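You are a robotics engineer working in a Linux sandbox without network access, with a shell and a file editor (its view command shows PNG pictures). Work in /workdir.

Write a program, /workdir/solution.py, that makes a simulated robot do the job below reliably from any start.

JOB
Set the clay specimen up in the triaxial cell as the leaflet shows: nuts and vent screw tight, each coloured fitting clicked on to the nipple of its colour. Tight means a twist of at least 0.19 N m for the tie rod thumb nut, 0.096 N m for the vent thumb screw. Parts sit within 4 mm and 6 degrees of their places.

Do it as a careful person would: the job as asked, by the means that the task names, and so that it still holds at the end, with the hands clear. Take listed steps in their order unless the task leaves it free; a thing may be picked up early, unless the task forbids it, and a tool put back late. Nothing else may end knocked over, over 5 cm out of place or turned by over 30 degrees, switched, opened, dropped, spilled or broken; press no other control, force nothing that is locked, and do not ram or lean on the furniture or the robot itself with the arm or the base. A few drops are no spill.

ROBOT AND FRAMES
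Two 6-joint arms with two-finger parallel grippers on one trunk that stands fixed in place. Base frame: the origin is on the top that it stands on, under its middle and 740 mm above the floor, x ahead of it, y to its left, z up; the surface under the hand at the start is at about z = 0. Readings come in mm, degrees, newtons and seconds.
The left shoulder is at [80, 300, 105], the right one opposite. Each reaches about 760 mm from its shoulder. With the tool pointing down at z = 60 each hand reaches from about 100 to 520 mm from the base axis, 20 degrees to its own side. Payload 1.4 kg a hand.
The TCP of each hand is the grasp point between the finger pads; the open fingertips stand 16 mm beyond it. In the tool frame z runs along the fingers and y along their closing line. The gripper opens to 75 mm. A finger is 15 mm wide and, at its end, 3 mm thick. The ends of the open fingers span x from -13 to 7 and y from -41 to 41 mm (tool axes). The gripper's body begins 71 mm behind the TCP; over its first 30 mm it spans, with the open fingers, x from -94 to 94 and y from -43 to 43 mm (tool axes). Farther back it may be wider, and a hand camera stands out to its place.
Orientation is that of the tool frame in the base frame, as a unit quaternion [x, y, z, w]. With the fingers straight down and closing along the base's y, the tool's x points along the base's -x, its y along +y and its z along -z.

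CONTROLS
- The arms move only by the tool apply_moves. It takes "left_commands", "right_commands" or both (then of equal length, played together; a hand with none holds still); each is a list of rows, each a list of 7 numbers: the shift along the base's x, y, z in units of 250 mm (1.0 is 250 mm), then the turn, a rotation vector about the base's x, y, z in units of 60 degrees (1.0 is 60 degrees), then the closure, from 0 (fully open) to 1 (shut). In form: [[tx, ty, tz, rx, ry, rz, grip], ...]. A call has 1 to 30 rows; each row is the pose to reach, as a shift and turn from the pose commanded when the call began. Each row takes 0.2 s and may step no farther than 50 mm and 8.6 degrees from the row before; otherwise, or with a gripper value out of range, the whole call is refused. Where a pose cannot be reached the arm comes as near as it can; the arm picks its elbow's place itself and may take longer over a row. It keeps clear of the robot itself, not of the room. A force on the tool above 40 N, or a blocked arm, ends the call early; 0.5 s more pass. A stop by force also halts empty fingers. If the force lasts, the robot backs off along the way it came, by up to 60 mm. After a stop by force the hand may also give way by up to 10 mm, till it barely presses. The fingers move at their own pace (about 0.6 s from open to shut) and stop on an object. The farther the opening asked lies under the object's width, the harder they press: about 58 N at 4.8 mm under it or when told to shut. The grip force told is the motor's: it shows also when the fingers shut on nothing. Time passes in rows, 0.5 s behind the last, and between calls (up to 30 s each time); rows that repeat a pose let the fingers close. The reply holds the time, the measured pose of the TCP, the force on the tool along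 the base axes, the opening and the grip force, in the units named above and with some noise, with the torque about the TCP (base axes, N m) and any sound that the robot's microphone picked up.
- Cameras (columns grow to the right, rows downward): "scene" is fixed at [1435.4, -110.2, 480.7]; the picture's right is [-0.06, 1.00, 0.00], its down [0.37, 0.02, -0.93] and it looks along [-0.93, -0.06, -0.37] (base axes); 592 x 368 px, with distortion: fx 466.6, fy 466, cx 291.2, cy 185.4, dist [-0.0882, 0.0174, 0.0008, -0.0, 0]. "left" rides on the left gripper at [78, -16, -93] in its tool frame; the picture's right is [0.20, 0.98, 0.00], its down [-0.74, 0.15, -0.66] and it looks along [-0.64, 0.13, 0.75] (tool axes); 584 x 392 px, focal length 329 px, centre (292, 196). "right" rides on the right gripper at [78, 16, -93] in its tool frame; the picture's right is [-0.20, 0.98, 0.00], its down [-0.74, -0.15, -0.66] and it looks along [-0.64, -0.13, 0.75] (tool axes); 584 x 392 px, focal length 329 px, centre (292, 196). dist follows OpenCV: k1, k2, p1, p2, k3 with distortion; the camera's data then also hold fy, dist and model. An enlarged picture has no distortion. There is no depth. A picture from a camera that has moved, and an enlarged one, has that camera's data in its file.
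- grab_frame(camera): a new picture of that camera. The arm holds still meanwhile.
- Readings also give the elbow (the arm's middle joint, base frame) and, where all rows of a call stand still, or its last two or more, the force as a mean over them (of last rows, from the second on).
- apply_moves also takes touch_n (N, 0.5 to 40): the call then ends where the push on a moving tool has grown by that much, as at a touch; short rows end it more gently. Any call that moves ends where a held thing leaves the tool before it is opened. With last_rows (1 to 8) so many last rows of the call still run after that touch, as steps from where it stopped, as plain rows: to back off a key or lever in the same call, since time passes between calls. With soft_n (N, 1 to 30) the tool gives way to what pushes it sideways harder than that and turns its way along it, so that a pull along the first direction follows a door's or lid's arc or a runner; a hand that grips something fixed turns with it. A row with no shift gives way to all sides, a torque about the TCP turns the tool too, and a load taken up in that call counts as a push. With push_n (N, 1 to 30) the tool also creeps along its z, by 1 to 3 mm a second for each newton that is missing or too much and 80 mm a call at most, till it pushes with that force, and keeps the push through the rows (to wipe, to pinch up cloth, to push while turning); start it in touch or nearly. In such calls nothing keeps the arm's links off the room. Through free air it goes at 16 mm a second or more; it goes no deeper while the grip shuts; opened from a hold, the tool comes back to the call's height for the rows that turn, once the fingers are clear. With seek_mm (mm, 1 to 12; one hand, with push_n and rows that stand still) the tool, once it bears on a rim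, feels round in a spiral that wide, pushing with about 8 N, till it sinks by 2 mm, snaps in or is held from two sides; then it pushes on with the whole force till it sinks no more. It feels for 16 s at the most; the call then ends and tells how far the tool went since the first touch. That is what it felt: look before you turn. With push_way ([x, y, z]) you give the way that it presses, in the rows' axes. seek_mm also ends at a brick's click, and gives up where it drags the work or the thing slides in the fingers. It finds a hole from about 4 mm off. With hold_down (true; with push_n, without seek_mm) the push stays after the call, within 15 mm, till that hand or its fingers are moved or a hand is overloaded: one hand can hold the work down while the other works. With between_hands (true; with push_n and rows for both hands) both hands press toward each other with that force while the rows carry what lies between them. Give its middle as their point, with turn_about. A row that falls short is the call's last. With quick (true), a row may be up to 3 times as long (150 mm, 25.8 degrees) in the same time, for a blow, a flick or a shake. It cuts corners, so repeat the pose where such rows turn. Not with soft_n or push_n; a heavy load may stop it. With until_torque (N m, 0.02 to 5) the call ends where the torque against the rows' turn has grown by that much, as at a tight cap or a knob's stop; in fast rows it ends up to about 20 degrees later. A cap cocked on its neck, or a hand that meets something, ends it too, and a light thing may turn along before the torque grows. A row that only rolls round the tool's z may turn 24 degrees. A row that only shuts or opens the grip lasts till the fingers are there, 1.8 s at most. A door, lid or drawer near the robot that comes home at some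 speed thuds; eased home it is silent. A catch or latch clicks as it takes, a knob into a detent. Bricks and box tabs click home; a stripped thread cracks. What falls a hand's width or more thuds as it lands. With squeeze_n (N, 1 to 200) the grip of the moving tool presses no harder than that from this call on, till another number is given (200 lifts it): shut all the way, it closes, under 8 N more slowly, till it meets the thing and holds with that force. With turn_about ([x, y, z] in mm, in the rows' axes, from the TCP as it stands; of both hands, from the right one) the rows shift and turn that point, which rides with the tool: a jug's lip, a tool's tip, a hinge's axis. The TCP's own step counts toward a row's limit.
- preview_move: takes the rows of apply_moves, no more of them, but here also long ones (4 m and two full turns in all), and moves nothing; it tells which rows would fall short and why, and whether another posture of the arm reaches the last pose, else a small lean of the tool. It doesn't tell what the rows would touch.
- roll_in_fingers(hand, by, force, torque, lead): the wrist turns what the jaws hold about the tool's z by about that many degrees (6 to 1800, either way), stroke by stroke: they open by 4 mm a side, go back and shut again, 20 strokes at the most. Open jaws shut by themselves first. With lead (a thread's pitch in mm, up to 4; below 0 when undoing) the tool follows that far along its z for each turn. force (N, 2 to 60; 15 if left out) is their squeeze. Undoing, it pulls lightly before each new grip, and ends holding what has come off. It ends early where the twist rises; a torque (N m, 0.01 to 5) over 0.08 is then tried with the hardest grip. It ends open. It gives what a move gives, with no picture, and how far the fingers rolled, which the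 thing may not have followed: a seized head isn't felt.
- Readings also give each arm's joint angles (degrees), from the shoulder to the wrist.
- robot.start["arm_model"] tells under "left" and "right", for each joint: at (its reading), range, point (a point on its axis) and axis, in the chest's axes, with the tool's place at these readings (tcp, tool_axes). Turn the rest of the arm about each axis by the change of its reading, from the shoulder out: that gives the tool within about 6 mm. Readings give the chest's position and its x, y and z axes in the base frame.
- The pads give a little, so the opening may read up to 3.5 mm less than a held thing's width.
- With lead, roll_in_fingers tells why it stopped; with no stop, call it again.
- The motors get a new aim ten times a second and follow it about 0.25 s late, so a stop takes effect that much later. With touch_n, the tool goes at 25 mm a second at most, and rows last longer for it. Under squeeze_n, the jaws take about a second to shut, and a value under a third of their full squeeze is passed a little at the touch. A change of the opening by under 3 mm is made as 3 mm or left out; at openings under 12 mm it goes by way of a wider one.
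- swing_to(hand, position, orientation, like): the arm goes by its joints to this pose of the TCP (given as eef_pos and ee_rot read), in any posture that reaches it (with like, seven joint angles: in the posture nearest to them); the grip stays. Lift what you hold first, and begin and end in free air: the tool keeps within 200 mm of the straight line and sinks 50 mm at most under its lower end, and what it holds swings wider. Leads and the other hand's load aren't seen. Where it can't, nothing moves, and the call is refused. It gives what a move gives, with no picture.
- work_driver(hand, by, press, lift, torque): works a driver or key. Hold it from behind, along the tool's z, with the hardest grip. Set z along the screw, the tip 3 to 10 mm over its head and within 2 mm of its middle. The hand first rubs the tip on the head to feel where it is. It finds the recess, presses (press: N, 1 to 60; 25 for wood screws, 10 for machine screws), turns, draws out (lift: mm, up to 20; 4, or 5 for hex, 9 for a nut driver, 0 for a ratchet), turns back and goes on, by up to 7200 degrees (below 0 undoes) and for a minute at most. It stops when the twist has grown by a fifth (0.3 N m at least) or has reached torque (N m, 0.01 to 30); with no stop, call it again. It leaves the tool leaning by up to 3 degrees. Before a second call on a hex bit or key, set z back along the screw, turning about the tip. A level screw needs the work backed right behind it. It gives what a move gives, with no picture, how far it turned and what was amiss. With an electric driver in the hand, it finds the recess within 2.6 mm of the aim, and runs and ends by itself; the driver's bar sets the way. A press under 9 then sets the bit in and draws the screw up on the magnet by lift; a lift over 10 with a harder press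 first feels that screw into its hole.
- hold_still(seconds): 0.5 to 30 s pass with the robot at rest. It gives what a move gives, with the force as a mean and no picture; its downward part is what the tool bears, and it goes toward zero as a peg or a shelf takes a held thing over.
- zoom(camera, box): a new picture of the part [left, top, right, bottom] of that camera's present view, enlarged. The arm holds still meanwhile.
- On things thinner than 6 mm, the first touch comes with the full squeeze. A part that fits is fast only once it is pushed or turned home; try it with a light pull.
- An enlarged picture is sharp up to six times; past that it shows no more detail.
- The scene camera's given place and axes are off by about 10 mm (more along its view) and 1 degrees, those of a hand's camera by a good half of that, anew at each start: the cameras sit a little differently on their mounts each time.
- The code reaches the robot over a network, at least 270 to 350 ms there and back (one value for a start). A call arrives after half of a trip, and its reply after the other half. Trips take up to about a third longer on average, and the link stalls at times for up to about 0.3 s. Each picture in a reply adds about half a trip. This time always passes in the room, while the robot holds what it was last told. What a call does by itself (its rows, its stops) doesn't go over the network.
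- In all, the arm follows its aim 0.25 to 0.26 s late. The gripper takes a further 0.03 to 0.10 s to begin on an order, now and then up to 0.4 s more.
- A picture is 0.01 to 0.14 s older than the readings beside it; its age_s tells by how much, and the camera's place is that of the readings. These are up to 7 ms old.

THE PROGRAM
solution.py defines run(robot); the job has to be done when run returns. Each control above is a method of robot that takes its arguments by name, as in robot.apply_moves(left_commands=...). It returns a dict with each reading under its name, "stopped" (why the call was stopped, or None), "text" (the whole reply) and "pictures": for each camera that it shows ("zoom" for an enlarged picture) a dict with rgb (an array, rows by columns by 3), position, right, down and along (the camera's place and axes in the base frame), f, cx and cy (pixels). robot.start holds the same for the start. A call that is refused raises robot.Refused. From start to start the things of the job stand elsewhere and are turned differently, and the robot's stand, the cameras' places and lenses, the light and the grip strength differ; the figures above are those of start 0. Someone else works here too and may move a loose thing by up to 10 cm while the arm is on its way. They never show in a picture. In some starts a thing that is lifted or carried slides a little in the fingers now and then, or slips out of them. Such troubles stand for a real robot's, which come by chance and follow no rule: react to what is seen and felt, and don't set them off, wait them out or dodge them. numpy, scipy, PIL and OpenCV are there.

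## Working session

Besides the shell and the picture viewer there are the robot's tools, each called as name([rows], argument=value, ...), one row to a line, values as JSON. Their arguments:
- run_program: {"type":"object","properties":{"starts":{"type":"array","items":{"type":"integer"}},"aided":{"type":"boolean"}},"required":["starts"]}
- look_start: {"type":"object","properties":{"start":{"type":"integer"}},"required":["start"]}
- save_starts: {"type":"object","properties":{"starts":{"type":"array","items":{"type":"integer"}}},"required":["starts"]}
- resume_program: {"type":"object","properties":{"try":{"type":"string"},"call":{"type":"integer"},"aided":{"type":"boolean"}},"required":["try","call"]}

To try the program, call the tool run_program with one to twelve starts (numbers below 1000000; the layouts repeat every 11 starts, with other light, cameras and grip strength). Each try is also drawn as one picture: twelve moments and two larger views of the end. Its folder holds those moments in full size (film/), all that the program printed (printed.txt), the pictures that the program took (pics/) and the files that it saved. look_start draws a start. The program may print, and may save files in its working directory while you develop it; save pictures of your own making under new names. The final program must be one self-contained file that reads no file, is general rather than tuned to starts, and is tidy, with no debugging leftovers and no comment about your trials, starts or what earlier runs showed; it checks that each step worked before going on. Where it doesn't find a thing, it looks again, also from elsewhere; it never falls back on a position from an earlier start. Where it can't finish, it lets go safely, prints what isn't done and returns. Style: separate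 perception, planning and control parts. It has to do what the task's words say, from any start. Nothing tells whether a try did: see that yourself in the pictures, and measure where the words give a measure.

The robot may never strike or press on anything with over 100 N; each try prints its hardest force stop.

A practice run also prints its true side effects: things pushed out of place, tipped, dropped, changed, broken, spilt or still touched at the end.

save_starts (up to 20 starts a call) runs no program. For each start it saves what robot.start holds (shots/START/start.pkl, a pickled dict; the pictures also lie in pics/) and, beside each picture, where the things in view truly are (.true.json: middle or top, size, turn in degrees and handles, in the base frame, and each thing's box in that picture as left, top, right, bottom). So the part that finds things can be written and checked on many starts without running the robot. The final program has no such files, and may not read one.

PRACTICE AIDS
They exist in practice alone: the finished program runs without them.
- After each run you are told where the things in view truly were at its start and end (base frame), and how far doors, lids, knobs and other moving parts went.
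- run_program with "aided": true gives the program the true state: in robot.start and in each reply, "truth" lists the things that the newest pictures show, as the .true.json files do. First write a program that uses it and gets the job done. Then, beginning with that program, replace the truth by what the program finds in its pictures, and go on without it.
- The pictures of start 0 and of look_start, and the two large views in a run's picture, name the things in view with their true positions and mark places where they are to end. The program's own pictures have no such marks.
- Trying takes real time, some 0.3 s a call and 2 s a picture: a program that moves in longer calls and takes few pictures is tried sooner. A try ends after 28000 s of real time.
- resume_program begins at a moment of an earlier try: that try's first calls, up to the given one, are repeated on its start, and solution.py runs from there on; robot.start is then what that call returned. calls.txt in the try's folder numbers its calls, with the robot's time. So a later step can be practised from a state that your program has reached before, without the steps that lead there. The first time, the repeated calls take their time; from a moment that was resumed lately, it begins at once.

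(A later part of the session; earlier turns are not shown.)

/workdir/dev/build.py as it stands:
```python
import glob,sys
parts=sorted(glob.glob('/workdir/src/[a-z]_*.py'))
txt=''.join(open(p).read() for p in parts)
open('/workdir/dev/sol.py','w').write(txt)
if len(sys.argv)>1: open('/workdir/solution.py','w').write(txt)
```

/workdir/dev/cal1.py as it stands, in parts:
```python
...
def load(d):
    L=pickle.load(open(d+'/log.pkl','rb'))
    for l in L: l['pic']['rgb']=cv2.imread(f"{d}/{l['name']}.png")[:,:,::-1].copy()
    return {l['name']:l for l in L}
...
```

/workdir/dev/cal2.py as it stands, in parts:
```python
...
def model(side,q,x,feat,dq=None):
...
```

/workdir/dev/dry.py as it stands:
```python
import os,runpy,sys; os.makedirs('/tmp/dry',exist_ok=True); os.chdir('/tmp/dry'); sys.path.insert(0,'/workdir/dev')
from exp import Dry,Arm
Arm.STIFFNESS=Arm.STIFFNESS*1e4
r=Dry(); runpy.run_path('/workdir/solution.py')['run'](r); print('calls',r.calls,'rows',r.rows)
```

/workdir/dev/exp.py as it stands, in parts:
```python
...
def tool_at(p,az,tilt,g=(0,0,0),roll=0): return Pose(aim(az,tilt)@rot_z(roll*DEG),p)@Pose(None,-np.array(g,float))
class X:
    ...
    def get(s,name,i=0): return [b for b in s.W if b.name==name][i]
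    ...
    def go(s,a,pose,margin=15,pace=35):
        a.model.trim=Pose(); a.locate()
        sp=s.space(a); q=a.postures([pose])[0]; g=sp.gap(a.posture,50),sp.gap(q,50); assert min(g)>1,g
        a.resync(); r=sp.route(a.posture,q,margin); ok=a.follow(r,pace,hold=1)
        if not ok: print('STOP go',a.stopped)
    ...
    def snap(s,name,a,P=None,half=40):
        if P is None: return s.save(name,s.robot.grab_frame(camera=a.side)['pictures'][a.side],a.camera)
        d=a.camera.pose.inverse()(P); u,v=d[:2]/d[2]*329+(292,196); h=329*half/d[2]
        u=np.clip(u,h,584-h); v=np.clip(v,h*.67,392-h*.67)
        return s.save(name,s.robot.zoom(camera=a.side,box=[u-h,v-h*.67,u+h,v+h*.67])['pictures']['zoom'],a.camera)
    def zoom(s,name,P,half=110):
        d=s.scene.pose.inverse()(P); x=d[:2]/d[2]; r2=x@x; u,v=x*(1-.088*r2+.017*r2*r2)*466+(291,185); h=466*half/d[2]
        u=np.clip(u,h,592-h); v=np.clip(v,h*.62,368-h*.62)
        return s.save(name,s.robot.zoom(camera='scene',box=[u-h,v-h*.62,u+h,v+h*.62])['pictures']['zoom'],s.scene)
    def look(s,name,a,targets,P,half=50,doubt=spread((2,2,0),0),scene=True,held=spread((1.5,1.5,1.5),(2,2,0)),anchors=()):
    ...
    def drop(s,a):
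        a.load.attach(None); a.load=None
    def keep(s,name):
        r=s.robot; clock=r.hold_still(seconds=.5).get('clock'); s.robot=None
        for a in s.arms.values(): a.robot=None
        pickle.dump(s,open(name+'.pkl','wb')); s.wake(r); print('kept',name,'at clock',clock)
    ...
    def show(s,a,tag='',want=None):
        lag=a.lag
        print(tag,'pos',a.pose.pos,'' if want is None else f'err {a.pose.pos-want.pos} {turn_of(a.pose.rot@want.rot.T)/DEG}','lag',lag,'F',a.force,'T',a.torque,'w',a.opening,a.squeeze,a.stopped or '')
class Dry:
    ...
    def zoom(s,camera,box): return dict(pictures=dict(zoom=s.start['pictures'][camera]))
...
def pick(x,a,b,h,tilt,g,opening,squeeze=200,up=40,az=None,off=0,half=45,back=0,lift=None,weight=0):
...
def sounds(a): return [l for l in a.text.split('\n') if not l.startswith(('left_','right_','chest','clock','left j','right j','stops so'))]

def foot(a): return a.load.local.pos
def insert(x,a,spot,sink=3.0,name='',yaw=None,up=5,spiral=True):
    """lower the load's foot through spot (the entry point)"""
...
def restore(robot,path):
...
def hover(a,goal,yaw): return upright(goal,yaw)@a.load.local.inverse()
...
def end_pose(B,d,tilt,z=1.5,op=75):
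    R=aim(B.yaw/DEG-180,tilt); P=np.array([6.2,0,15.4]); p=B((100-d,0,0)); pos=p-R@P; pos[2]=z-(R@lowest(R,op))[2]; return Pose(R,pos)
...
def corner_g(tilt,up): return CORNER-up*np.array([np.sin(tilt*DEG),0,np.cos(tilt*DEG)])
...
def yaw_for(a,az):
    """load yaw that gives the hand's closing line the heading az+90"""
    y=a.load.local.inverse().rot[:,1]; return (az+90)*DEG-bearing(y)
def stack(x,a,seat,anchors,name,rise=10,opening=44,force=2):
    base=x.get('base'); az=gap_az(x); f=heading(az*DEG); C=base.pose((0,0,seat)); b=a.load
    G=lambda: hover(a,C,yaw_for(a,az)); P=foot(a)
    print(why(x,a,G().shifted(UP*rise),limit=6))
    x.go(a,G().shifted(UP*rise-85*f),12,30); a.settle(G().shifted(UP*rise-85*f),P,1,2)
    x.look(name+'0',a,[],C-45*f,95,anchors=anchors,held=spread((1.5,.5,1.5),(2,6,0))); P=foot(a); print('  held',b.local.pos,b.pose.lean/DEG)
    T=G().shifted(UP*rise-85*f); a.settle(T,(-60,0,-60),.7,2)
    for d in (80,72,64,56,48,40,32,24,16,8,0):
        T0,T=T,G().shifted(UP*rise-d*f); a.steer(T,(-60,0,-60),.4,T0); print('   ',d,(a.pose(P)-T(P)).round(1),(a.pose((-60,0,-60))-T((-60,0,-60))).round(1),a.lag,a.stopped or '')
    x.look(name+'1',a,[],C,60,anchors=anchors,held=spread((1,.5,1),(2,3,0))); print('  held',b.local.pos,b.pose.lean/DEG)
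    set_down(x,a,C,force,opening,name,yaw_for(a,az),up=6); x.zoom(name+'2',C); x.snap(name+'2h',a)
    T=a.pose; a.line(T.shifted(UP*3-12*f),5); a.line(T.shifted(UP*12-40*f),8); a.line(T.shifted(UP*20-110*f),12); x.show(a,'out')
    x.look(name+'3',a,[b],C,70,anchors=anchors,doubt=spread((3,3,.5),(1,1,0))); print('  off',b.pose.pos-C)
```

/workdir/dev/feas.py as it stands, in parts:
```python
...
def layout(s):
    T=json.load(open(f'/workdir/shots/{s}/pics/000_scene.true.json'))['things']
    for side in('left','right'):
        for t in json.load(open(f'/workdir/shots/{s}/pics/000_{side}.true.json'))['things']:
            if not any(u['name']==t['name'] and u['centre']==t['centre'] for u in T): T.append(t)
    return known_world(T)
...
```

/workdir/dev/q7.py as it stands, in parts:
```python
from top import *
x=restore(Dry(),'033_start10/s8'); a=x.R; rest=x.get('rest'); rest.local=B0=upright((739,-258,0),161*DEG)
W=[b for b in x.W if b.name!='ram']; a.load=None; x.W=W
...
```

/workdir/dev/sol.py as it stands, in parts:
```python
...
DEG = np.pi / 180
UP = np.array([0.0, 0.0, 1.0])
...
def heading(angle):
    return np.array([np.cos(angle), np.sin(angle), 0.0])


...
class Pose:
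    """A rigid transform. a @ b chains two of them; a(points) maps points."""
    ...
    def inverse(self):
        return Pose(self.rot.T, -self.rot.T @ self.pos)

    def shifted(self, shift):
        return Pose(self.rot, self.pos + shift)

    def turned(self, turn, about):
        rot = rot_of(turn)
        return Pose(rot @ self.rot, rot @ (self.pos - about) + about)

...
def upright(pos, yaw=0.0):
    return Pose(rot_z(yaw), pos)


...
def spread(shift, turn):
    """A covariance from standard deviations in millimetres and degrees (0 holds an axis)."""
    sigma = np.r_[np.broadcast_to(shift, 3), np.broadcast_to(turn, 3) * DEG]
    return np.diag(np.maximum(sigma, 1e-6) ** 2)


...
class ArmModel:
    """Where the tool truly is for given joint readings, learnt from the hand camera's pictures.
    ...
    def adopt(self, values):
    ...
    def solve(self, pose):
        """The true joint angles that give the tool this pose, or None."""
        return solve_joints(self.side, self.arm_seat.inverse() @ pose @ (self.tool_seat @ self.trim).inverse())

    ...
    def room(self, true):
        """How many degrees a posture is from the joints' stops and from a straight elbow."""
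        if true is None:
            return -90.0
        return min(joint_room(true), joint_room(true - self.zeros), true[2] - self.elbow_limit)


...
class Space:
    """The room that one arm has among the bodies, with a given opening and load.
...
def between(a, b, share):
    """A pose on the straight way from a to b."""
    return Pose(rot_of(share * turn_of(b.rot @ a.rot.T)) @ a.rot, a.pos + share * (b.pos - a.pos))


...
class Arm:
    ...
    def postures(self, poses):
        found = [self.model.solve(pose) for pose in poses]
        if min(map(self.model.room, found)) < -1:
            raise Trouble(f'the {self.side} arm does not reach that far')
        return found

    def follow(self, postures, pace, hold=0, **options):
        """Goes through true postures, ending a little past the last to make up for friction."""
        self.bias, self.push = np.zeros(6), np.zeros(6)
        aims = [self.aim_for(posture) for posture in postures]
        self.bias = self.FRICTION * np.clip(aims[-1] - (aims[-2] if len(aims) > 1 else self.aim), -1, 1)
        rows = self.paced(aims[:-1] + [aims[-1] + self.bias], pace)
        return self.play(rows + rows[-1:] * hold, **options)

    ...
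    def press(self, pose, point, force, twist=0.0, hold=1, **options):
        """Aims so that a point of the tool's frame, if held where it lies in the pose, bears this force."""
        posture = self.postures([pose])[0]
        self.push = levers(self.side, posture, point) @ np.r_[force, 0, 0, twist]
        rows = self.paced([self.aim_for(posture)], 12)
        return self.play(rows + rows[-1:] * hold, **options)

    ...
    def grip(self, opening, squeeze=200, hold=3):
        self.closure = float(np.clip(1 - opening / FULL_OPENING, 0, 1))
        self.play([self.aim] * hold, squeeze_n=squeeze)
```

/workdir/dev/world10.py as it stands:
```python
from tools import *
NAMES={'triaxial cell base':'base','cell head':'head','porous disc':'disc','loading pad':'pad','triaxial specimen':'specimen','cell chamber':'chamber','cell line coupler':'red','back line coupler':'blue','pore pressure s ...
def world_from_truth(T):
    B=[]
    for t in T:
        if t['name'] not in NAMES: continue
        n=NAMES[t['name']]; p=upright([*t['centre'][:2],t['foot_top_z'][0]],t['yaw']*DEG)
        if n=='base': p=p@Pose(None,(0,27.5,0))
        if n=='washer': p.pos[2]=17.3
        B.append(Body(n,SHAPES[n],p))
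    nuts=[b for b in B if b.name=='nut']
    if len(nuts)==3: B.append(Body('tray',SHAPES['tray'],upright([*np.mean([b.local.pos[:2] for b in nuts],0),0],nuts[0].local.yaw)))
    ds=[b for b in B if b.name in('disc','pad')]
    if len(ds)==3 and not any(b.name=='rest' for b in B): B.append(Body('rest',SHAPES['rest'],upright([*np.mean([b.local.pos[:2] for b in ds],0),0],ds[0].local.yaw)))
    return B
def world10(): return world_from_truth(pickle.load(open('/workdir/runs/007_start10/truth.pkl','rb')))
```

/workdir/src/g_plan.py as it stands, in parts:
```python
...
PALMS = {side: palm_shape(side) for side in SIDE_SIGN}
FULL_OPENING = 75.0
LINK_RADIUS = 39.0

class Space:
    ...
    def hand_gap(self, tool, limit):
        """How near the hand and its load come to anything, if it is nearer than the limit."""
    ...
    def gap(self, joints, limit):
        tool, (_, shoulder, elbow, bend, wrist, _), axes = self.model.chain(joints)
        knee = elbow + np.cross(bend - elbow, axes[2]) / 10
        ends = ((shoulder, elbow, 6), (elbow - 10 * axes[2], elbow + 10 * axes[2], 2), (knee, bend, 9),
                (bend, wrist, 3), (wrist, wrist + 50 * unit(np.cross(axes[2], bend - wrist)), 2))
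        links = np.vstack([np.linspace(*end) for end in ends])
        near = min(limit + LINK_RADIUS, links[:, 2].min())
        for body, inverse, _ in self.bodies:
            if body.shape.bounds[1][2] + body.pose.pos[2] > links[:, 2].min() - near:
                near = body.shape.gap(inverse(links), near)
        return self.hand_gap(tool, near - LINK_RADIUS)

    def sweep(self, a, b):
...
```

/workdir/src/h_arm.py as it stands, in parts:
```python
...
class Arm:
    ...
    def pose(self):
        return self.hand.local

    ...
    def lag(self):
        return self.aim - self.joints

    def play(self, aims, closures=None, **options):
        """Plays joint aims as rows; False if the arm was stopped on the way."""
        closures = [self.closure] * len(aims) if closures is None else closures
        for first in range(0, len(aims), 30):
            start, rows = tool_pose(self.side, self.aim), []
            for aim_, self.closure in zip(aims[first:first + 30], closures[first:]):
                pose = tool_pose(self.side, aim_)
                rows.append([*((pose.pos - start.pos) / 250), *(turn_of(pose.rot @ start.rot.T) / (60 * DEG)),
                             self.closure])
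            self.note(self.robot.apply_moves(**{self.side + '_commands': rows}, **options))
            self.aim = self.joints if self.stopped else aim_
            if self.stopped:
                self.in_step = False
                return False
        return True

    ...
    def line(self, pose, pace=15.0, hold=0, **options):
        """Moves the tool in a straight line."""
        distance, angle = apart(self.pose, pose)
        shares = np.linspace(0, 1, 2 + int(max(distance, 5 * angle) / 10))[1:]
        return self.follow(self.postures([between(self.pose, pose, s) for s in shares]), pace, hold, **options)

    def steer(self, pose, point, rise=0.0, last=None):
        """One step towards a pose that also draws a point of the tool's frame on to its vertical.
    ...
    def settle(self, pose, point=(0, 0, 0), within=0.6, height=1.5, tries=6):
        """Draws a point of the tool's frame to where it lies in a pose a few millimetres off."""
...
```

```bash
cd /workdir; export OMP_NUM_THREADS=1; python3 - <<'E'
p='src/g_plan.py'; s=open(p).read()
s=s.replace("""        return self.hand_gap(tool, near - LINK_RADIUS)
""","""        near -= LINK_RADIUS
        if joints[2] > 110:
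            own = np.vstack([np.linspace(root * (1, 1, 0), root, 4), np.linspace(shoulder, elbow, 9)])
            near = PALMS[self.model.side].gap(tool.inverse()(own), near + OWN_RADIUS) - OWN_RADIUS
        return self.hand_gap(tool, near)
""").replace("tool, (_, shoulder,","tool, (root, shoulder,").replace("LINK_RADIUS = 39.0","LINK_RADIUS, OWN_RADIUS = 39.0, 62.0")
open(p,'w').write(s)
p='src/h_arm.py'; s=open(p).read()
s=s.replace("""            self.aim = self.joints if self.stopped else aim_
""","""            if 'out of reach' in self.text:
                self.stopped = self.stopped or 'out of reach'
            self.aim = self.joints if self.stopped else aim_
""")
open(p,'w').write(s)
p='dev/exp.py'; s=open(p).read()
s=s.replace("""a.steer(T,(-60,0,-60),.4,T0); print('   ',d,(a.pose(P)-T(P)).round(1),(a.pose((-60,0,-60))-T((-60,0,-60))).round(1),a.lag,a.stopped or '')""","""a.steer(T,(-60,0,-60),.4,T0); tr.append([d,round((a.pose((-60,0,-60))-T((-60,0,-60)))@heading((az+90)*DEG),1),round(float(np.abs(a.lag[2:]).max()),1)])
    print('   in',np.array(tr).T[1:])""").replace("a.settle(T,(-60,0,-60),.7,2)","a.settle(T,(-60,0,-60),.7,2); tr=[]")
s=s.replace("""    T=a.pose; a.line(T.shifted(UP*3-12*f),5); a.line(T.shifted(UP*12-40*f),8); a.line(T.shifted(UP*20-110*f),12); x.show(a,'out')""",
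"""    T=T0=a.pose; tr=[]
    for u,d in ((3,2),(6,5),(9,9),(12,15),(15,22),(18,30),(18,40),(18,50)):
        T1=T.shifted(UP*u-d*f); a.steer(T1,P,.4,T0); T0=T1; tr.append([round((a.pose(P)-T1(P))@heading((az+90)*DEG),1),round((a.pose(P)-T1(P))[2],1),round(float(np.abs(a.lag[2:]).max()),1)])
    print('   out',np.array(tr).T); a.line(T.shifted(UP*20-110*f),12)""").replace("x.look(name+'3',a,[b],C,70,anchors=anchors,doubt=spread((3,3,.5),(1,1,0)))","x.look(name+'3',a,[b],C,70,anchors=anchors,doubt=spread((2,2,.3),(.3,.3,0)))")
open(p,'w').write(s)
E
python3 dev/build.py; cat > solution.py <<'E'
import sys; sys.path.insert(0,'/workdir/dev')
from exp import *
def run(robot):
    x=restore(robot,'035_start10/s12'); a=x.R; base=x.get('base'); d1,d2,sp,pad=x.get('disc',0),x.get('disc',1),x.get('specimen'),x.get('pad')
    stack(x,a,38,[base],'d1',opening=40.4); x.keep('s13')
    pick(x,a,sp,55,60,corner_g(60,8),54,6,up=35,back=25,half=70,lift=40,weight=.16); x.keep('s14')
    stack(x,a,46,[base,d1],'sp',opening=40.6); x.keep('s15')
E
timeout 300 python3 dev/dry.py | tail -32
```

```text
[('room', 50.9), ('base', 'f+', 1.6), ('base', 'f-', 2.3), ('base', 'palm', 1.8), ('palm z', np.float64(60.6))]
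  held [ 6.18  0.   14.9 ] 0.31679431433406435
   in [[ 0.5  0.1  0.   0.   0.   0.   0.   0.   0.  -0.  -0. ]
 [ 0.   0.   0.   0.   0.   0.   0.   0.   0.   0.   0. ]]
  held [ 6.18  0.   14.9 ] 0.34925633290887176
 down d1 [[0.1, -0.1, 3.3], [0.1, -0.1, 1.8], [0.1, -0.1, 0.3], [0.0, -0.1, -1.3], [0.0, -0.0, -2.8]]
   pressed [ 0.11 -0.25 -0.01] lean 0.025193733141554552
   eased [-0.06 -0.16 -0.12]
open pos [ 386.85 -116.11   52.77] err [-0.05 -0.16 -0.12] [ 0.01  0.04 -0.01] lag [ 0.  0.  0.  0. -0.  0.] F [ 1.5 -0.1  0.6] T [0.01 0.01 0.  ] w 40.4 0.0 
   out [[-0.5 -0.1  0.   0.   0.   0.   0.   0. ]
 [-0.1 -0.1 -0.  -0.1 -0.1 -0.1 -0.  -0. ]
 [ 0.   0.   0.   0.   0.   0.   0.   0. ]]
  off [0. 0. 0.]
kept s13 at clock 0.0
  best az [ 0.68 10.    5.21 23.22]Traceback (most recent call last):
  File "/workdir/dev/dry.py", line 4, in <module>
    r=Dry(); runpy.run_path('/workdir/solution.py')['run'](r); print('calls',r.calls,'rows',r.rows)
             ~~~~~~~~~~~~~~~~~~~~~~~~~~~~~~~~~~~~~~~~~~~~~^^^
  File "/workdir/solution.py", line 6, in run
    pick(x,a,sp,55,60,corner_g(60,8),54,6,up=35,back=25,half=70,lift=40,weight=.16); x.keep('s14')
    ~~~~^^^^^^^^^^^^^^^^^^^^^^^^^^^^^^^^^^^^^^^^^^^^^^^^^^^^^^^^^^^^^^^^^^^^^^^^^^^
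  File "/workdir/dev/exp.py", line 111, in pick
    a.grip(opening); x.go(a,tool().shifted(d)); x.look(f'pick{b.name[:4]}{x.n}',a,[b],b.pose.pos+UP*h*.7,half); x.n+=1
                     ~~~~^^^^^^^^^^^^^^^^^^^^^
  File "/workdir/dev/exp.py", line 26, in go
    sp=s.space(a); q=a.postures([pose])[0]; g=sp.gap(a.posture,50),sp.gap(q,50); assert min(g)>1,g
                                                                                        ^^^^^^^^
AssertionError: (np.float64(25.528389124053135), np.float64(-0.32103636313728146))
```

```bash
cd /workdir; export OMP_NUM_THREADS=1; cat > dev/q8.py <<'E'
from top import *
x=restore(Dry(),'035_start10/s12'); a=x.R; x.drop(a); sp=x.get('specimen')
for t in (50,55,60):
  for az in (10,20,30,40,50,60,70): 
    T=tool_at(sp.pose.pos+UP*58,az,t,corner_g(t,8)); s=Space(a.model,[b for b in x.W if b is not sp],54)
    print(t,az,[round(s.gap(q,20),1) if q is not None else None for q in [a.model.solve(T.shifted(d)) for d in (0*UP,UP*40,UP*35-25*heading(az*DEG))]],round(a.model.room(a.model.solve(T))))
E
timeout 100 python3 dev/q8.py
```

```text
50 10 [np.float64(5.8), np.float64(5.8), np.float64(9.6)] 12
50 20 [np.float64(12.6), np.float64(18.8), np.float64(13.4)] 17
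50 30 [np.float64(-8.3), np.float64(14.9), np.float64(15.1)] 20
50 40 [np.float64(-9.7), np.float64(17.6), np.float64(14.4)] 20
50 50 [np.float64(4.7), 20.0, np.float64(15.2)] 19
50 60 [np.float64(1.7), 20.0, 20.0] 15
50 70 [np.float64(4.0), 20.0, np.float64(12.6)] 9
55 10 [np.float64(5.4), np.float64(5.5), np.float64(5.6)] 20
55 20 [np.float64(11.4), np.float64(17.1), np.float64(11.2)] 25
55 30 [np.float64(-8.0), np.float64(3.7), np.float64(13.8)] 28
55 40 [np.float64(-8.4), np.float64(6.0), np.float64(12.0)] 28
55 50 [np.float64(4.3), np.float64(10.1), np.float64(12.4)] 27
55 60 [np.float64(1.4), 20.0, 20.0] 23
55 70 [np.float64(4.1), 20.0, np.float64(10.9)] 17
60 10 [np.float64(5.7), np.float64(5.7), np.float64(-0.3)] 27
60 20 [np.float64(4.3), np.float64(15.4), np.float64(10.3)] 32
60 30 [np.float64(-8.7), np.float64(-5.8), np.float64(8.5)] 35
60 40 [np.float64(-14.6), np.float64(-5.9), np.float64(2.5)] 35
60 50 [np.float64(-8.5), np.float64(5.3), np.float64(10.1)] 34
60 60 [np.float64(0.4), np.float64(10.5), np.float64(10.8)] 30
60 70 [np.float64(2.4), np.float64(12.3), np.float64(4.8)] 24
```

```bash
cd /workdir; export OMP_NUM_THREADS=1; sed -i 's/pick(x,a,sp,55,60,corner_g(60,8),54,6,up=35/pick(x,a,sp,58,55,corner_g(55,8),54,6,az=20,up=35/' solution.py; timeout 300 python3 dev/dry.py | tail -12
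```

```text
 [ 0.   0.   0.   0.   0.   0.   0.   0.   0.   0.   0. ]]
  held [46.73  0.   43.57] 0.2740395671259694
 down sp [[0.2, -0.1, 3.6], [0.1, -0.1, 2.0], [0.1, -0.1, 0.5], [0.0, -0.1, -1.0], [0.0, -0.0, -2.5]]
   pressed [ 0.13 -0.28 -0.  ] lean 0.02434546500615758
   eased [ 0.04 -0.2  -0.07]
open pos [ 384.3  -115.86  109.2 ] err [ 0.05 -0.19 -0.07] [-0.    0.01 -0.03] lag [-0.  0. -0.  0. -0.  0.] F [ 1.5 -0.1  0.6] T [0.01 0.01 0.  ] w 40.6 0.0 
   out [[-0.5 -0.2 -0.1  0.1  0.1  0.   0.   0. ]
 [-0.1 -0.2 -0.1  0.1 -0.  -0.  -0.  -0. ]
 [ 0.   0.   0.   0.   0.   0.   0.   0. ]]
  off [0. 0. 0.]
kept s15 at clock 0.0
calls 74 rows 174
```

resume_program(try="035_start10", call=372)

```text
start 10: the program ran to its end; ended at 710 s after 109 calls; force stops 0; side effects: none; picture: runs/038_start10/film.png
truly, at the start (base frame, mm): triaxial cell base middle [409.0, -94.0, 99.0], turned 145.0 degrees; porous disc middle [815.0, -264.0, 20.0], turned 128.0 degrees; porous disc middle [772.0, -209.0, 20.0], turned 128.0 degrees; triaxial specimen middle [648.0, -73.0, 38.0], turned 166.0 degrees; loading pad middle [729.0, -154.0, 24.0], turned 128.0 degrees; cell chamber middle [545.0, -268.0, 71.0], turned 119.0 degrees; cell head middle [668.0, -375.0, 18.0], turned 141.0 degrees; loading ram middle [123.0, 129.0, 53.0], turned 121.0 degrees; tie rod thumb nut middle [217.0, -26.0, 16.0], turned 121.0 degrees; tie rod thumb nut middle [186.0, 25.0, 16.0], turned 121.0 degrees; tie rod thumb nut middle [155.0, 76.0, 16.0], turned 121.0 degrees; vent thumb screw middle [183.0, 166.0, 35.0], turned 121.0 degrees; cell line coupler middle [400.0, 222.0, 17.0], turned 120.0 degrees; back line coupler middle [493.0, 89.0, 17.0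], turned 119.0 degrees; pore pressure sensor middle [453.0, 174.0, 25.0], turned 161.0 degrees; leaflet middle [466.0, -519.0, 133.0], turned 124.0 degrees
truly, at the end (base frame, mm): triaxial cell base middle [409.0, -94.0, 99.0], turned 145.0 degrees; porous disc middle [393.0, -117.0, 42.0], turned -167.0 degrees; porous disc middle [589.0, -235.0, 20.0], turned -170.0 degrees; triaxial specimen middle [392.0, -117.0, 84.0], turned 117.0 degrees; loading pad middle [520.0, -246.0, 24.0], turned -171.0 degrees; cell chamber middle [384.0, 118.0, 71.0], turned 166.0 degrees; cell head middle [668.0, -375.0, 18.0], turned 141.0 degrees; tie rod washer middle [277.0, 9.0, 19.0], turned 121.0 degrees; loading ram middle [123.0, 128.0, 53.0], turned 123.0 degrees; tie rod thumb nut middle [217.0, -27.0, 16.0], turned 121.0 degrees; tie rod thumb nut middle [186.0, 24.0, 16.0], turned 121.0 degrees; tie rod thumb nut middle [155.0, 76.0, 16.0], turned 121.0 degrees; vent thumb screw middle [183.0, 165.0, 35.0], turned 121.0 degrees; cell line coupler middle [494.0, -64.0, 44.0], turned 86.0 degrees; back line coupler middle [452.0, -34.0, 44.0], turned 110.0 degrees; pore pressure sensor middle [410.0, -3.0, 52.0], turned 141.0 degrees
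9 -0.03] sd [0.08 0.03 0.09] [[0.94, 441.0], [0.93, 704.0]]
  look d13 disc [-0.3   0.65 -0.1  -0.09  0.09 -0.  ] sd [0.19 0.08 0.04] [[0.92, 183.0], [0.95, 116.0]]
  off [ 0.44 -0.56 -0.1 ]
kept s13 at clock 620.4
  look pickspec7 hand [-0.42 -0.43  0.6  -0.19  0.01  0.01] sd [0.19 0.16 0.16] [[0.99, 247.0], [0.97, 267.0]]
  look pickspec7 specimen [-4.2   1.16  0.    0.   -0.    0.  ] sd [0.17 0.09 0.  ] [[0.99, 247.0], [0.99, 225.0]]
at specimen pos [519.17  55.17  64.13] err [ 0.35 -0.05  0.21] [-0.07 -0.32 -0.42] lag [-0.11  0.48 -0.2   0.13  0.04 -0.16] F [0.6 0.6 0.4] T [ 0.02  0.01 -0.01] w 54.0 0.1 
gripped pos [518.84  55.05  63.43] err [ 0.02 -0.17 -0.49] [-0.09 -0.19 -0.4 ] lag [-0.09  0.46 -0.26  0.06  0.16 -0.2 ] F [-1.   -0.81  0.46] T [0.05 0.03 0.  ] w 37.8 6.1 
lifted pos [517.8   55.22  97.43] err [-1.03  0.17 -5.99] [-0.22  0.51  0.01] lag [-0.01 -1.18 -0.91 -1.14  0.34 -0.17] F [-1.49 -0.98 -2.84] T [0.01 0.   0.01] w 37.8 6.2 
kept s14 at clock 646.5
[('room', 50.1), ('base', 'f+', 1.1), ('base', 'f-', 1.8), ('base', 'palm', 2.2), ('palm z', np.float64(93.1))]
  look sp0 hand [-1.21 -1.06 -0.25 -0.05 -0.31 -0.11] sd [0.09 0.04 0.08] [[0.97, 472.0], [0.94, 867.0]]
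  look sp0 specimen [-0.03  0.01 -0.84  0.7  -0.31 -0.  ] sd [0.12 0.17 0.05] [[0.93, 173.0], [0.99, 108.0]]
  held [47.54 -0.03 44.19] 0.4437980396107693
   in [[-0.2 -0.   1.3 -0.7 -0.2 -0.7  0.3 -0.1  0.6  0.1 -0.4]
 [ 1.5  1.3  1.2  1.   1.2  1.2  1.3  1.7  1.7  1.7  1.5]]
  look sp1 hand [-1.18 -0.64  0.45 -0.02 -0.36  0.01] sd [0.1  0.04 0.07] [[0.79, 113.0], [0.9, 695.0]]
  look sp1 specimen [-0.04  0.04  0.2   0.12  0.01 -0.  ] sd [0.16 0.25 0.07] [[1.0, 164.0], [1.0, 112.0]]
  held [47.38 -0.09 44.06] 1.0178919739967227
 down sp [[0.4, -0.6, 6.9], [1.0, -0.3, 6.0], [0.6, -0.6, 5.2], [-0.6, -0.3, 2.0], [-0.1, 0.1, 1.9]]
   pressed [-0.24 -1.16  1.15] lean 0.4425384154360244
   eased [-0.11 -0.68  0.72]
open pos [ 382.64 -115.94  110.29] err [-0.45 -0.38  0.37] [-0.1  -0.28  0.02] lag [-0.04  0.22 -0.3   0.35 -0.21  0.16] F [-0.04  0.1   0.24] T [-0.04 -0.01 -0.04] w 40.2 0.0 
   out [[-0.5 -0.5 -0.3  0.1  0.5 -0.   2.1  0.8]
 [-3.  -2.6 -0.6 -0.   1.2 -1.1  2.   0.3]
 [ 0.5  0.4  0.7  0.6  0.8  0.3  0.6  0.7]]
  look sp3 hand [-0.44 -1.34  0.6  -0.06 -0.32 -0.12] sd [0.1  0.08 0.11] [[0.92, 424.0], [0.9, 688.0]]
  look sp3 specimen [ 0.17  1.21 -0.24 -0.18  0.01  0.  ] sd [0.15 0.25 0.06] [[0.95, 148.0], [1.0, 134.0]]
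  off [-1.18 -0.31 -0.24]
kept s15 at clock 710.2
```

```bash
cd /workdir; export OMP_NUM_THREADS=1; tail -1 runs/038_start10/calls.txt; cat > solution.py <<'E'
import sys; sys.path.insert(0,'/workdir/dev')
from exp import *
def run(robot):
    x=restore(robot,'038_start10/s15'); a=x.R; base=x.get('base'); d1,d2,sp,pad,rest=x.get('disc',0),x.get('disc',1),x.get('specimen'),x.get('pad'),x.get('rest')
    pick(x,a,d2,4,43,corner_g(43,3),54,15,up=30,back=10,half=60,lift=45,weight=.02)
    stack(x,a,122,[base,sp],'d2',opening=40.4)
    pick(x,a,pad,7,43,corner_g(43,5),54,15,up=30,back=10,half=60,lift=45,weight=.03)
    stack(x,a,130,[base,sp,d2],'pad',opening=40.4); x.keep('s16')
    B0,B1=rest.pose,upright((745,-235,0),158*DEG); T=lambda:end_pose(rest.pose,14,24)
    a.grip(75); x.go(a,T().shifted(UP*35),12,30)
    x.look('rest',a,[rest],rest.pose((70,0,15)),70,doubt=spread((3,3,0),(0,0,2)),anchors=[x.get('head')]); B0=rest.pose
    a.line(T().shifted(UP*14),8); a.settle(T().shifted(UP*14),(6,0,15))
    for h in (10,6,3,1,0): a.steer(T().shifted(UP*h),(6,0,15),.4)
    x.show(a,'at board',T()); a.grip(0,14,hold=7)
    ss=np.linspace(0,1,21); poses=[end_pose(between(B0,B1,s),14,24+(47-24)*s,z=4) for s in ss]
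    a.follow(a.postures(poses[1:]),7,hold=1); x.show(a,'slid',poses[-1]); x.zoom('z2',B1((40,0,20)),150)
    rest.local=B1; a.line(a.pose.shifted(UP*-2),5); a.grip(75); a.line(a.pose.shifted(UP*50-20*heading(-20*DEG)),10); x.keep('s17')
E
timeout 300 python3 dev/dry.py | tail -5
```

```text
481 710.2 s hold_still
 [-0.1 -0.1 -0.1  0.1  0.  -0.  -0.  -0. ]
 [ 0.   0.   0.   0.   0.   0.   0.   0. ]]
  off [0. 0. 0.]
kept s16 at clock 0.0
at board pos [ 503.9  -250.07   16.18] err [ 0.19 -0.04 -1.91] [0.03 0.04 0.  ] lag [ 0.  0. -0.  0.  0.  0.] F [ 1.5 -0.1  0.6] T [0.01 0.01 0.  ] w 75.0 0.0 Traceback (most recent call last):
  File "/workdir/dev/dry.py", line 4, in <module>
    r=Dry(); runpy.run_path('/workdir/solution.py')['run'](r); print('calls',r.calls,'rows',r.rows)
             ~~~~~~~~~~~~~~~~~~~~~~~~~~~~~~~~~~~~~~~~~~~~~^^^
  File "/workdir/solution.py", line 16, in run
    a.follow(a.postures(poses[1:]),7,hold=1); x.show(a,'slid',poses[-1]); x.zoom('z2',B1((40,0,20)),150)
             ~~~~~~~~~~^^^^^^^^^^^
  File "/workdir/dev/sol.py", line 1052, in postures
    raise Trouble(f'the {self.side} arm does not reach that far')
sol.Trouble: the right arm does not reach that far
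```

```bash
cd /workdir; export OMP_NUM_THREADS=1; cat > dev/q8.py <<'E'
from top import *
M=ArmModel('right')
K=pickle.load(open('/workdir/dev/known10.pkl','rb')); M10=ArmModel('right'); M10.adopt(K['right']['values'])
print(M.elbow_limit,M10.elbow_limit)
for s in range(11):
    B0=[b for b in layout(s) if b.name=='rest'][0].pose; out=[]
    for m in (M,M10):
        best=(9,)
        for dh in range(0,40,2):
            for ang in range(120,260,15):
                for d in range(0,70,3):
                    c=max(d/50,dh/30)
                    if c>=best[0]: break
                    B=upright(B0.pos+d*heading(ang*DEG),B0.yaw+dh*DEG)
                    if m.room(m.solve(end_pose(B,10,48)))>2: best=(round(c,2),d,dh,ang); break
        out.append(best)
    print(s,B0.pos.round(),round(B0.yaw/DEG),out)
E
timeout 500 python3 dev/q8.py
```

```text
40.0 60.32167810477834
0 [ 732. -209.    0.] 145 [(0.07, 3, 2, 255), (0.27, 12, 8, 225)]
1 [ 731. -167.    0.] 143 [(0.24, 12, 6, 195), (0.42, 21, 12, 210)]
2 [ 744. -212.    0.] 120 [(0.73, 33, 22, 180), (0.9, 45, 26, 195)]
3 [ 741. -253.    0.] 117 [(0.67, 33, 20, 225), (0.87, 42, 26, 225)]
4 [ 692. -198.    0.] 140 [(0.0, 0, 0, 120), (0.2, 9, 6, 150)]
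5 [ 714. -205.    0.] 133 [(0.27, 12, 8, 240), (0.47, 21, 14, 240)]
6 [ 713. -172.    0.] 134 [(0.33, 15, 10, 195), (0.53, 24, 16, 180)]
7 [ 743. -246.    0.] 144 [(0.07, 0, 2, 255), (0.27, 12, 8, 225)]
8 [ 732. -216.    0.] 108 [(0.93, 42, 28, 195), (1.13, 54, 34, 180)]
9 [ 758. -223.    0.] 129 [(0.54, 27, 16, 195), (0.73, 36, 22, 195)]
10 [ 772. -209.    0.] 128 [(0.72, 36, 20, 195), (0.9, 45, 26, 195)]
```

```bash
cd /workdir; export OMP_NUM_THREADS=1; python3 - <<'E'
p='solution.py'; s=open(p).read()
s=s.replace("upright((745,-235,0),158*DEG)","upright((739,-258,0),161*DEG)")
s=s[:s.index("    rest.local=B1;")]+"""    rest.local=B1; a.line(a.pose.shifted(UP*-2),5); a.grip(75); poses=[]
    for k in range(0,30,2):
        B=B1.turned(-UP*k*DEG,B1((-100,0,0))); az=-19+k*.7; R=aim(az,47); P=np.array([6.2,-37.2,15.4]); T=Pose(R,B((88,30,2))-R@P)
        if a.model.room(a.model.solve(T))<1: break
        poses.append(T)
    print('nudge',k); a.follow(a.postures(poses),4,hold=1); x.show(a,'nudged',poses[-1]); x.zoom('z3',B((40,0,20)),150)
    a.line(a.pose.shifted(UP*40-30*heading(20*DEG)),10); x.keep('s17')
"""
open(p,'w').write(s)
E
timeout 300 python3 dev/dry.py | tail -5
```

```text
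slid pos [ 650.45 -228.84   15.49] err [-0.58 -1.13 -3.55] [-0.13  0.36 -0.3 ] lag [-0.  0. -0.  0. -0.  0.] F [ 1.5 -0.1  0.6] T [0.01 0.01 0.  ] w 0.0 0.0 
nudge 18
nudged pos [ 659.79 -169.81   13.19] err [-0.63 -0.32 -3.85] [-0.08  0.44  0.14] lag [-0.  0. -0.  0. -0.  0.] F [ 1.5 -0.1  0.6] T [0.01 0.01 0.  ] w 75.0 0.0 
kept s17 at clock 0.0
calls 95 rows 307
```

resume_program(try="038_start10", call=481)

```text
start 10: the program ran to its end; ended at 928 s after 147 calls; force stops 0; side effects: none; picture: runs/039_start10/film.png
truly, at the start (base frame, mm): triaxial cell base middle [409.0, -94.0, 99.0], turned 145.0 degrees; porous disc middle [815.0, -264.0, 20.0], turned 128.0 degrees; porous disc middle [772.0, -209.0, 20.0], turned 128.0 degrees; triaxial specimen middle [648.0, -73.0, 38.0], turned 166.0 degrees; loading pad middle [729.0, -154.0, 24.0], turned 128.0 degrees; cell chamber middle [545.0, -268.0, 71.0], turned 119.0 degrees; cell head middle [668.0, -375.0, 18.0], turned 141.0 degrees; loading ram middle [123.0, 129.0, 53.0], turned 121.0 degrees; tie rod thumb nut middle [217.0, -26.0, 16.0], turned 121.0 degrees; tie rod thumb nut middle [186.0, 25.0, 16.0], turned 121.0 degrees; tie rod thumb nut middle [155.0, 76.0, 16.0], turned 121.0 degrees; vent thumb screw middle [183.0, 166.0, 35.0], turned 121.0 degrees; cell line coupler middle [400.0, 222.0, 17.0], turned 120.0 degrees; back line coupler middle [493.0, 89.0, 17.0], turned 119.0 degrees; pore pressure sensor middle [453.0, 174.0, 25.0], turned 161.0 degrees; leaflet middle [466.0, -519.0, 133.0], turned 124.0 degrees
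truly, at the end (base frame, mm): triaxial cell base middle [408.0, -94.0, 99.0], turned 145.0 degrees; loading pad middle [394.0, -117.0, 138.0], turned 175.0 degrees; cell chamber middle [384.0, 118.0, 71.0], turned 166.0 degrees; cell head middle [668.0, -375.0, 18.0], turned 141.0 degrees; loading ram middle [123.0, 128.0, 53.0], turned 123.0 degrees; tie rod thumb nut middle [217.0, -27.0, 16.0], turned 121.0 degrees; tie rod thumb nut middle [186.0, 24.0, 16.0], turned 121.0 degrees; tie rod thumb nut middle [155.0, 76.0, 16.0], turned 121.0 degrees; vent thumb screw middle [183.0, 165.0, 35.0], turned 121.0 degrees; cell line coupler middle [494.0, -64.0, 44.0], turned 86.0 degrees; back line coupler middle [452.0, -34.0, 44.0], turned 110.0 degrees; pore pressure sensor middle [409.0, -3.0, 52.0], turned 141.0 degrees; disc rest middle [746.0, -230.0, 8.0], turned 145.0 degrees; fittings rack middle [200.0, 68.0, 19.0], turned 121.0 degrees; leaflet middle [466.0, -519.0, 133.0], turned 124.0 degrees
.08 -0.04  0.02] F [ 0.26 -0.31  0.28] T [ 0.    0.   -0.01] w 37.2 14.5 
lifted pos [ 511.56 -247.34   74.37] err [-1.74 -0.28 -2.25] [-0.07  0.53  0.01] lag [-0.03 -0.44 -0.32 -0.32 -0.03  0.03] F [-0.23 -0.15 -1.82] T [ 0.01 -0.01  0.03] w 37.2 14.4 
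[('room', 40.5), ('base', 'f+', 3.5), ('base', 'f-', 2.8), ('palm z', np.float64(158.4))]
  look pad0 hand [-0.49 -1.37 -0.03 -0.13 -0.18  0.07] sd [0.12 0.03 0.09] [[0.97, 329.0], [0.98, 389.0]]
  look pad0 pad [0.47 0.01 0.21 0.01 3.35 0.  ] sd [0.3  0.08 0.06] [[0.9, 167.0], [0.93, 89.0]]
  held [ 5.94 -0.01 15.51] 3.4553275453111065
   in [[-0.9 -0.8 -0.2 -0.2 -0.3  0.6  0.  -0.2 -0.  -0.2 -0.8]
 [ 0.5  0.9  0.5  0.5  0.5  0.6  0.9  0.5  0.5  0.6  0.6]]
  look pad1 hand [ 0.1  -0.5   0.56 -0.27 -0.62 -0.06] sd [0.06 0.02 0.08] [[0.82, 42.0], [0.97, 347.0]]
  look pad1 pad [ 0.4   0.02  0.23  0.21 -1.1   0.  ] sd [0.22 0.06 0.05] [[0.94, 189.0], [0.94, 128.0]]
  held [ 6.1  -0.03 15.08] 0.8544755565256504
 down pad [[-0.4, -0.1, 5.0], [0.7, 0.5, 5.3], [0.3, 0.5, 2.7], [-0.1, 0.4, 1.0], [0.5, 0.2, 1.0]]
   pressed [ 0.04 -0.44  1.31] lean 0.44402108446795385
   eased [-0.11  0.14  1.04]
open pos [ 387.73 -115.99  146.41] err [-0.19  0.25  0.99] [ 0.05 -0.34  0.02] lag [-0.05  0.26 -0.19  0.27 -0.14 -0.  ] F [-0.39 -0.5  -0.38] T [-0.03 -0.04  0.01] w 40.2 0.1 
   out [[-0.6 -1.3 -0.6  1.6  1.5  0.6 -0.7  0.3]
 [-3.2 -2.5 -0.4  1.1  1.3  0.2 -0.7  1.1]
 [ 0.4  0.2  0.2  0.3  0.4  0.6  0.3  0.4]]
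  look pad3 hand [-0.39 -1.46  0.56 -0.12  0.14  0.16] sd [0.16 0.03 0.1 ] [[0.98, 130.0], [0.95, 338.0]]
  look pad3 pad [ 0.42 -0.   -0.21  0.24  0.01 -0.  ] sd [0.21 0.04 0.04] [[0.81, 212.0], [0.97, 157.0]]
  off [-0.42  0.04 -0.21]
kept s16 at clock 882.7
  look rest hand [ 0.88  0.02  0.9   0.11 -0.14 -0.43] sd [0.11 0.04 0.11] [[1.0, 19.0], [1.0, 49.0]]
  look rest rest [ 0.76 -0.17 -0.   -0.    0.    0.61] sd [0.12 0.03 0.  ] [[0.54, 209.0], [0.53, 163.0]]
at board pos [ 502.94 -250.83   17.23] err [-0.16  0.09 -0.86] [-0.19 -0.15 -0.23] lag [-0.05  0.7  -0.26 -0.1   0.21 -0.26] F [-0.1  0.4  3.7] T [-0.08 -0.04 -0.06] w 75.0 0.1 
slid pos [ 647.8  -229.84   17.95] err [-3.24 -2.12 -1.09] [0.07 0.68 0.11] lag [ 0.19  0.9  -0.98 -0.11  0.6   0.28] F [-2.78 -0.96  0.44] T [-0.02  0.    0.03] w 59.4 8.9 
nudge 18
nudged pos [ 659.53 -173.14   16.4 ] err [-0.89 -3.65 -0.64] [ 0.1   0.13 -0.69] lag [ 0.23  0.82 -0.99  0.38 -0.36 -0.51] F [-2.  -0.9 -0.8] T [-0.01 -0.06 -0.03] w 75.0 0.1 
kept s17 at clock 927.8
```

```bash
cd /workdir; export OMP_NUM_THREADS=1; tail -1 runs/039_start10/calls.txt; grep -n "chamber" runs/020_start10/solution.py; cat > dev/q8.py <<'E'
from top import *
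x=restore(Dry(),'039_start10/s17'); a=x.R; ch=x.get('chamber'); base=x.get('base'); C=base.pose.pos
s=Space(a.model,[b for b in x.W if b is not ch],20)
for off in (-42,42):
 for t in (45,50,55):
  for name,p,lifts in (('pick',ch.pose.pos,(0,30)),('place',C+22*UP,(0,30,60,100,185))):
    row=[]
    for az in range(-60,130,6):
      T=tool_at(p+UP*130+off*heading((az+90)*DEG),az,t,corner_g(t,0)); qs=[a.model.solve(T.shifted(UP*h)) for h in lifts]; room=min(map(a.model.room,qs))
      if room>1:
        g=min(s.gap(q,20) for q in qs)
        if g>2: row.append(f'{az}:{g:.0f}/{room:.0f}')
    print(off,t,name,*row)
E
timeout 300 python3 dev/q8.py
```

```text
628 927.8 s hold_still
16:    a=x.R; ch=x.get('chamber'); rest=x.get('rest')
21:    set_down(x,a,goal,opening=26,name='chamber'); a.line(a.pose.shifted(UP*35)); x.keep('s2')
-42 45 pick 6:20/4 12:20/8 18:20/11 24:20/13 30:20/14 36:20/14 42:20/14 48:20/13 54:20/11 60:20/8 66:20/4
-42 45 place
-42 50 pick 0:20/6 6:20/12 12:20/16 18:20/19 24:20/22 30:20/23 36:20/23 42:20/23 48:20/22 54:20/20 60:20/18 66:20/14 72:16/10 78:20/5
-42 50 place 12:6/1
-42 55 pick -6:20/5 0:20/13 6:20/19 12:20/24 18:20/27 24:20/30 30:20/31 36:20/32 42:20/31 48:20/31 54:20/29 60:20/27 66:20/23 72:14/19 78:19/15 84:20/9
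-42 55 place 0:3/9 6:7/11 12:6/12
42 45 pick 36:20/2 42:20/6 48:20/9 54:20/12 60:20/13 66:20/14 72:20/14 78:20/13 84:20/12 90:20/9 96:20/6 102:17/1
42 45 place
42 50 pick 24:20/2 30:20/8 36:20/12 42:20/16 48:20/19 54:20/21 60:20/23 66:20/23 72:20/23 78:20/22 84:20/21 90:20/18 96:18/14 102:17/9 108:13/3
42 50 place 42:6/1 48:6/1
42 55 pick 18:20/5 24:20/12 30:20/17 36:20/21 42:20/25 48:20/28 54:20/30 60:20/31 66:20/32 72:20/31 78:20/30 84:20/29 90:20/26 96:17/22 102:15/17 108:11/10
42 55 place 42:7/12
```

```bash
cd /workdir; export OMP_NUM_THREADS=1; cat > solution.py <<'E'
import sys; sys.path.insert(0,'/workdir/dev')
from exp import *
def run(robot):
    x=restore(robot,'039_start10/s17'); a=x.R; base=x.get('base'); ch=x.get('chamber'); C=base.pose.pos; anch=[base,x.get('pad'),x.get('specimen')]
    pick(x,a,ch,128,55,corner_g(55,0),26,200,az=30,off=-42,up=32,back=0,half=75,lift=30,weight=.27); x.keep('s18')
    G=lambda z: hover(a,C+UP*z,yaw_for(a,9))
    x.go(a,G(215),10,25); P=foot(a); a.settle(G(215),P,1,3)
    x.look('ch0',a,[],C+UP*215,110,anchors=anch,held=spread(2,(3,3,0))); P=foot(a); print(ch.pose.lean/DEG,ch.local.pos)
    a.settle(G(212),P,1,3); T0=G(212); tr=[]
    for z in range(204,40,-8):
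        a.steer(G(z),P,.3,T0); T0=G(z); tr.append((a.pose(P)-T0(P)).round(1))
    print(np.array(tr).T)
    x.look('ch1',a,[],C+UP*60,90,anchors=anch,held=spread(1.5,(2,2,0))); P=foot(a); print(ch.pose.lean/DEG,ch.local.pos); x.keep('s19')
    ok,GG=insert(x,a,C+UP*29,sink=4,name='chamber',yaw=yaw_for(a,9),up=6); x.zoom('z0',C+UP*50,90)
    for F in (2,5,8):
        a.bias[:]=0; a.press(G(22),P,(0,0,-F),hold=2); print(F,ch.pose.pos-C,ch.pose.lean/DEG,sounds(a))
    x.zoom('z1',C+UP*50,90); x.keep('s20')
E
timeout 300 python3 dev/dry.py | tail -5
```

```text
2 [-0.03  0.06 22.04] 0.009137204319186576 ['']
5 [ 0.11  0.18 22.15] 0.03234148495989926 ['']
8 [ 0.08  0.22 22.15] 0.03392936864319216 ['']
kept s20 at clock 0.0
calls 45 rows 96
```

resume_program(try="039_start10", call=628)

```text
start 10: the program crashed; ended at 957 s after 16 calls; force stops 0; side effects: tx chamber is still touched; picture: runs/040_start10/film.png
truly, at the start (base frame, mm): triaxial cell base middle [409.0, -94.0, 99.0], turned 145.0 degrees; porous disc middle [815.0, -264.0, 20.0], turned 128.0 degrees; porous disc middle [772.0, -209.0, 20.0], turned 128.0 degrees; triaxial specimen middle [648.0, -73.0, 38.0], turned 166.0 degrees; loading pad middle [729.0, -154.0, 24.0], turned 128.0 degrees; cell chamber middle [545.0, -268.0, 71.0], turned 119.0 degrees; cell head middle [668.0, -375.0, 18.0], turned 141.0 degrees; loading ram middle [123.0, 129.0, 53.0], turned 121.0 degrees; tie rod thumb nut middle [217.0, -26.0, 16.0], turned 121.0 degrees; tie rod thumb nut middle [186.0, 25.0, 16.0], turned 121.0 degrees; tie rod thumb nut middle [155.0, 76.0, 16.0], turned 121.0 degrees; vent thumb screw middle [183.0, 166.0, 35.0], turned 121.0 degrees; cell line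 coupler middle [400.0, 222.0, 17.0], turned 120.0 degrees; back line coupler middle [493.0, 89.0, 17.0], turned 119.0 degrees; pore pressure sensor middle [453.0, 174.0, 25.0], turned 161.0 degrees; leaflet middle [466.0, -519.0, 133.0], turned 124.0 degrees
truly, at the end (base frame, mm): triaxial cell base middle [408.0, -94.0, 99.0], turned 145.0 degrees; porous disc middle [393.0, -117.0, 42.0], turned -168.0 degrees; porous disc middle [394.0, -118.0, 126.0], turned 175.0 degrees; triaxial specimen middle [391.0, -118.0, 84.0], turned 113.0 degrees; loading pad middle [393.0, -117.0, 138.0], turned 176.0 degrees; cell chamber middle [389.0, -121.0, 286.0], turned 152.0 degrees; cell head middle [668.0, -375.0, 18.0], turned 141.0 degrees; tie rod washer middle [246.0, 61.0, 19.0], turned 121.0 degrees; tie rod washer middle [215.0, 112.0, 19.0], turned 121.0 degrees; loading ram middle [123.0, 128.0, 53.0], turned 123.0 degrees; tie rod thumb nut middle [217.0, -27.0, 16.0], turned 121.0 degrees; tie rod thumb nut middle [186.0, 24.0, 16.0], turned 121.0 degrees; tie rod thumb nut middle [155.0, 76.0, 16.0], turned 121.0 degrees; vent thumb screw middle [183.0, 165.0, 35.0], turned 121.0 degrees; cell line coupler middle [494.0, -64.0, 44.0], turned 86.0 degrees; back line coupler middle [452.0, -34.0, 44.0], turned 110.0 degrees
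  look pickcham10 hand [-1.03 -2.32  0.96 -0.52  0.03 -0.17] sd [0.13 0.2  0.16] [[0.85, 237.0], [0.95, 379.0]]
  look pickcham10 chamber [-7.42  0.49  0.   -0.   -0.   -0.  ] sd [0.27 0.05 0.  ] [[0.85, 237.0], [0.96, 361.0]]
at chamber pos [399.8   76.39 141.83] err [-0.32 -0.09 -0.08] [-0.13 -0.3  -0.13] lag [-0.14  0.29 -0.11 -0.06  0.31  0.08] F [-0.1 -1.3 -0.1] T [0.   0.01 0.  ] w 26.1 0.1 
gripped pos [400.41  77.08 142.56] err [0.3  0.6  0.65] [ 0.26 -0.38 -0.35] lag [-0.1   0.27 -0.09  0.22  0.26 -0.21] F [0.42 0.83 0.95] T [-0.07  0.05 -0.02] w 7.2 52.7 
lifted pos [398.84  76.81 167.6 ] err [-1.57 -0.26 -4.96] [-0.12  0.39  0.1 ] lag [-0.02 -1.02 -1.81 -2.09  0.28  0.36] F [ 0.09 -0.4  -4.09] T [-0.11 -0.04 -0.01] w 7.2 53.0 
kept s18 at clock 948.3
Traceback (most recent call last):
  File "solution.py", line 8, in run
    x.look('ch0',a,[],C+UP*215,110,anchors=anch,held=spread(2,(3,3,0))); P=foot(a); print(ch.pose.lean/DEG,ch.local.pos)
    ~~~~~~^^^^^^^^^^^^^^^^^^^^^^^^^^^^^^^^^^^^^^^^^^^^^^^^^^^^^^^^^^^^^
  File "/workdir/dev/exp.py", line 45, in look
    vs=[s.snap(name+'_h',a,P,half)]+([s.zoom(name+'_s',P,max(half*1.5,105))] if scene else [])
        ~~~~~~^^^^^^^^^^^^^^^^^^^^
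  File "/workdir/dev/exp.py", line 37, in snap
    return s.save(name,s.robot.zoom(camera=a.side,box=[u-h,v-h*.67,u+h,v+h*.67])['pictures']['zoom'],a.camera)
                       ~~~~~~~~~~~~^^^^^^^^^^^^^^^^^^^^^^^^^^^^^^^^^^^^^^^^^^^^^
Refused: -29.150687343135928 is not a number from 0 to 584
```

```bash
cd /workdir; export OMP_NUM_THREADS=1; grep -n "948.[0-9] s" runs/040_start10/calls.txt; sed -i 's/h=329\*half\/d\[2\]$/h=min(329*half\/d[2],291)/' dev/exp.py; python3 - <<'E'
p='/workdir/solution.py'; s=open(p).read()
s=s.replace("039_start10/s17","040_start10/s18"); s='\n'.join(l for l in s.split('\n') if 'pick(' not in l)
open(p,'w').write(s)
E
timeout 300 python3 dev/dry.py | tail -1
```

```text
640:640 948.3 s hold_still
calls 38 rows 64
```

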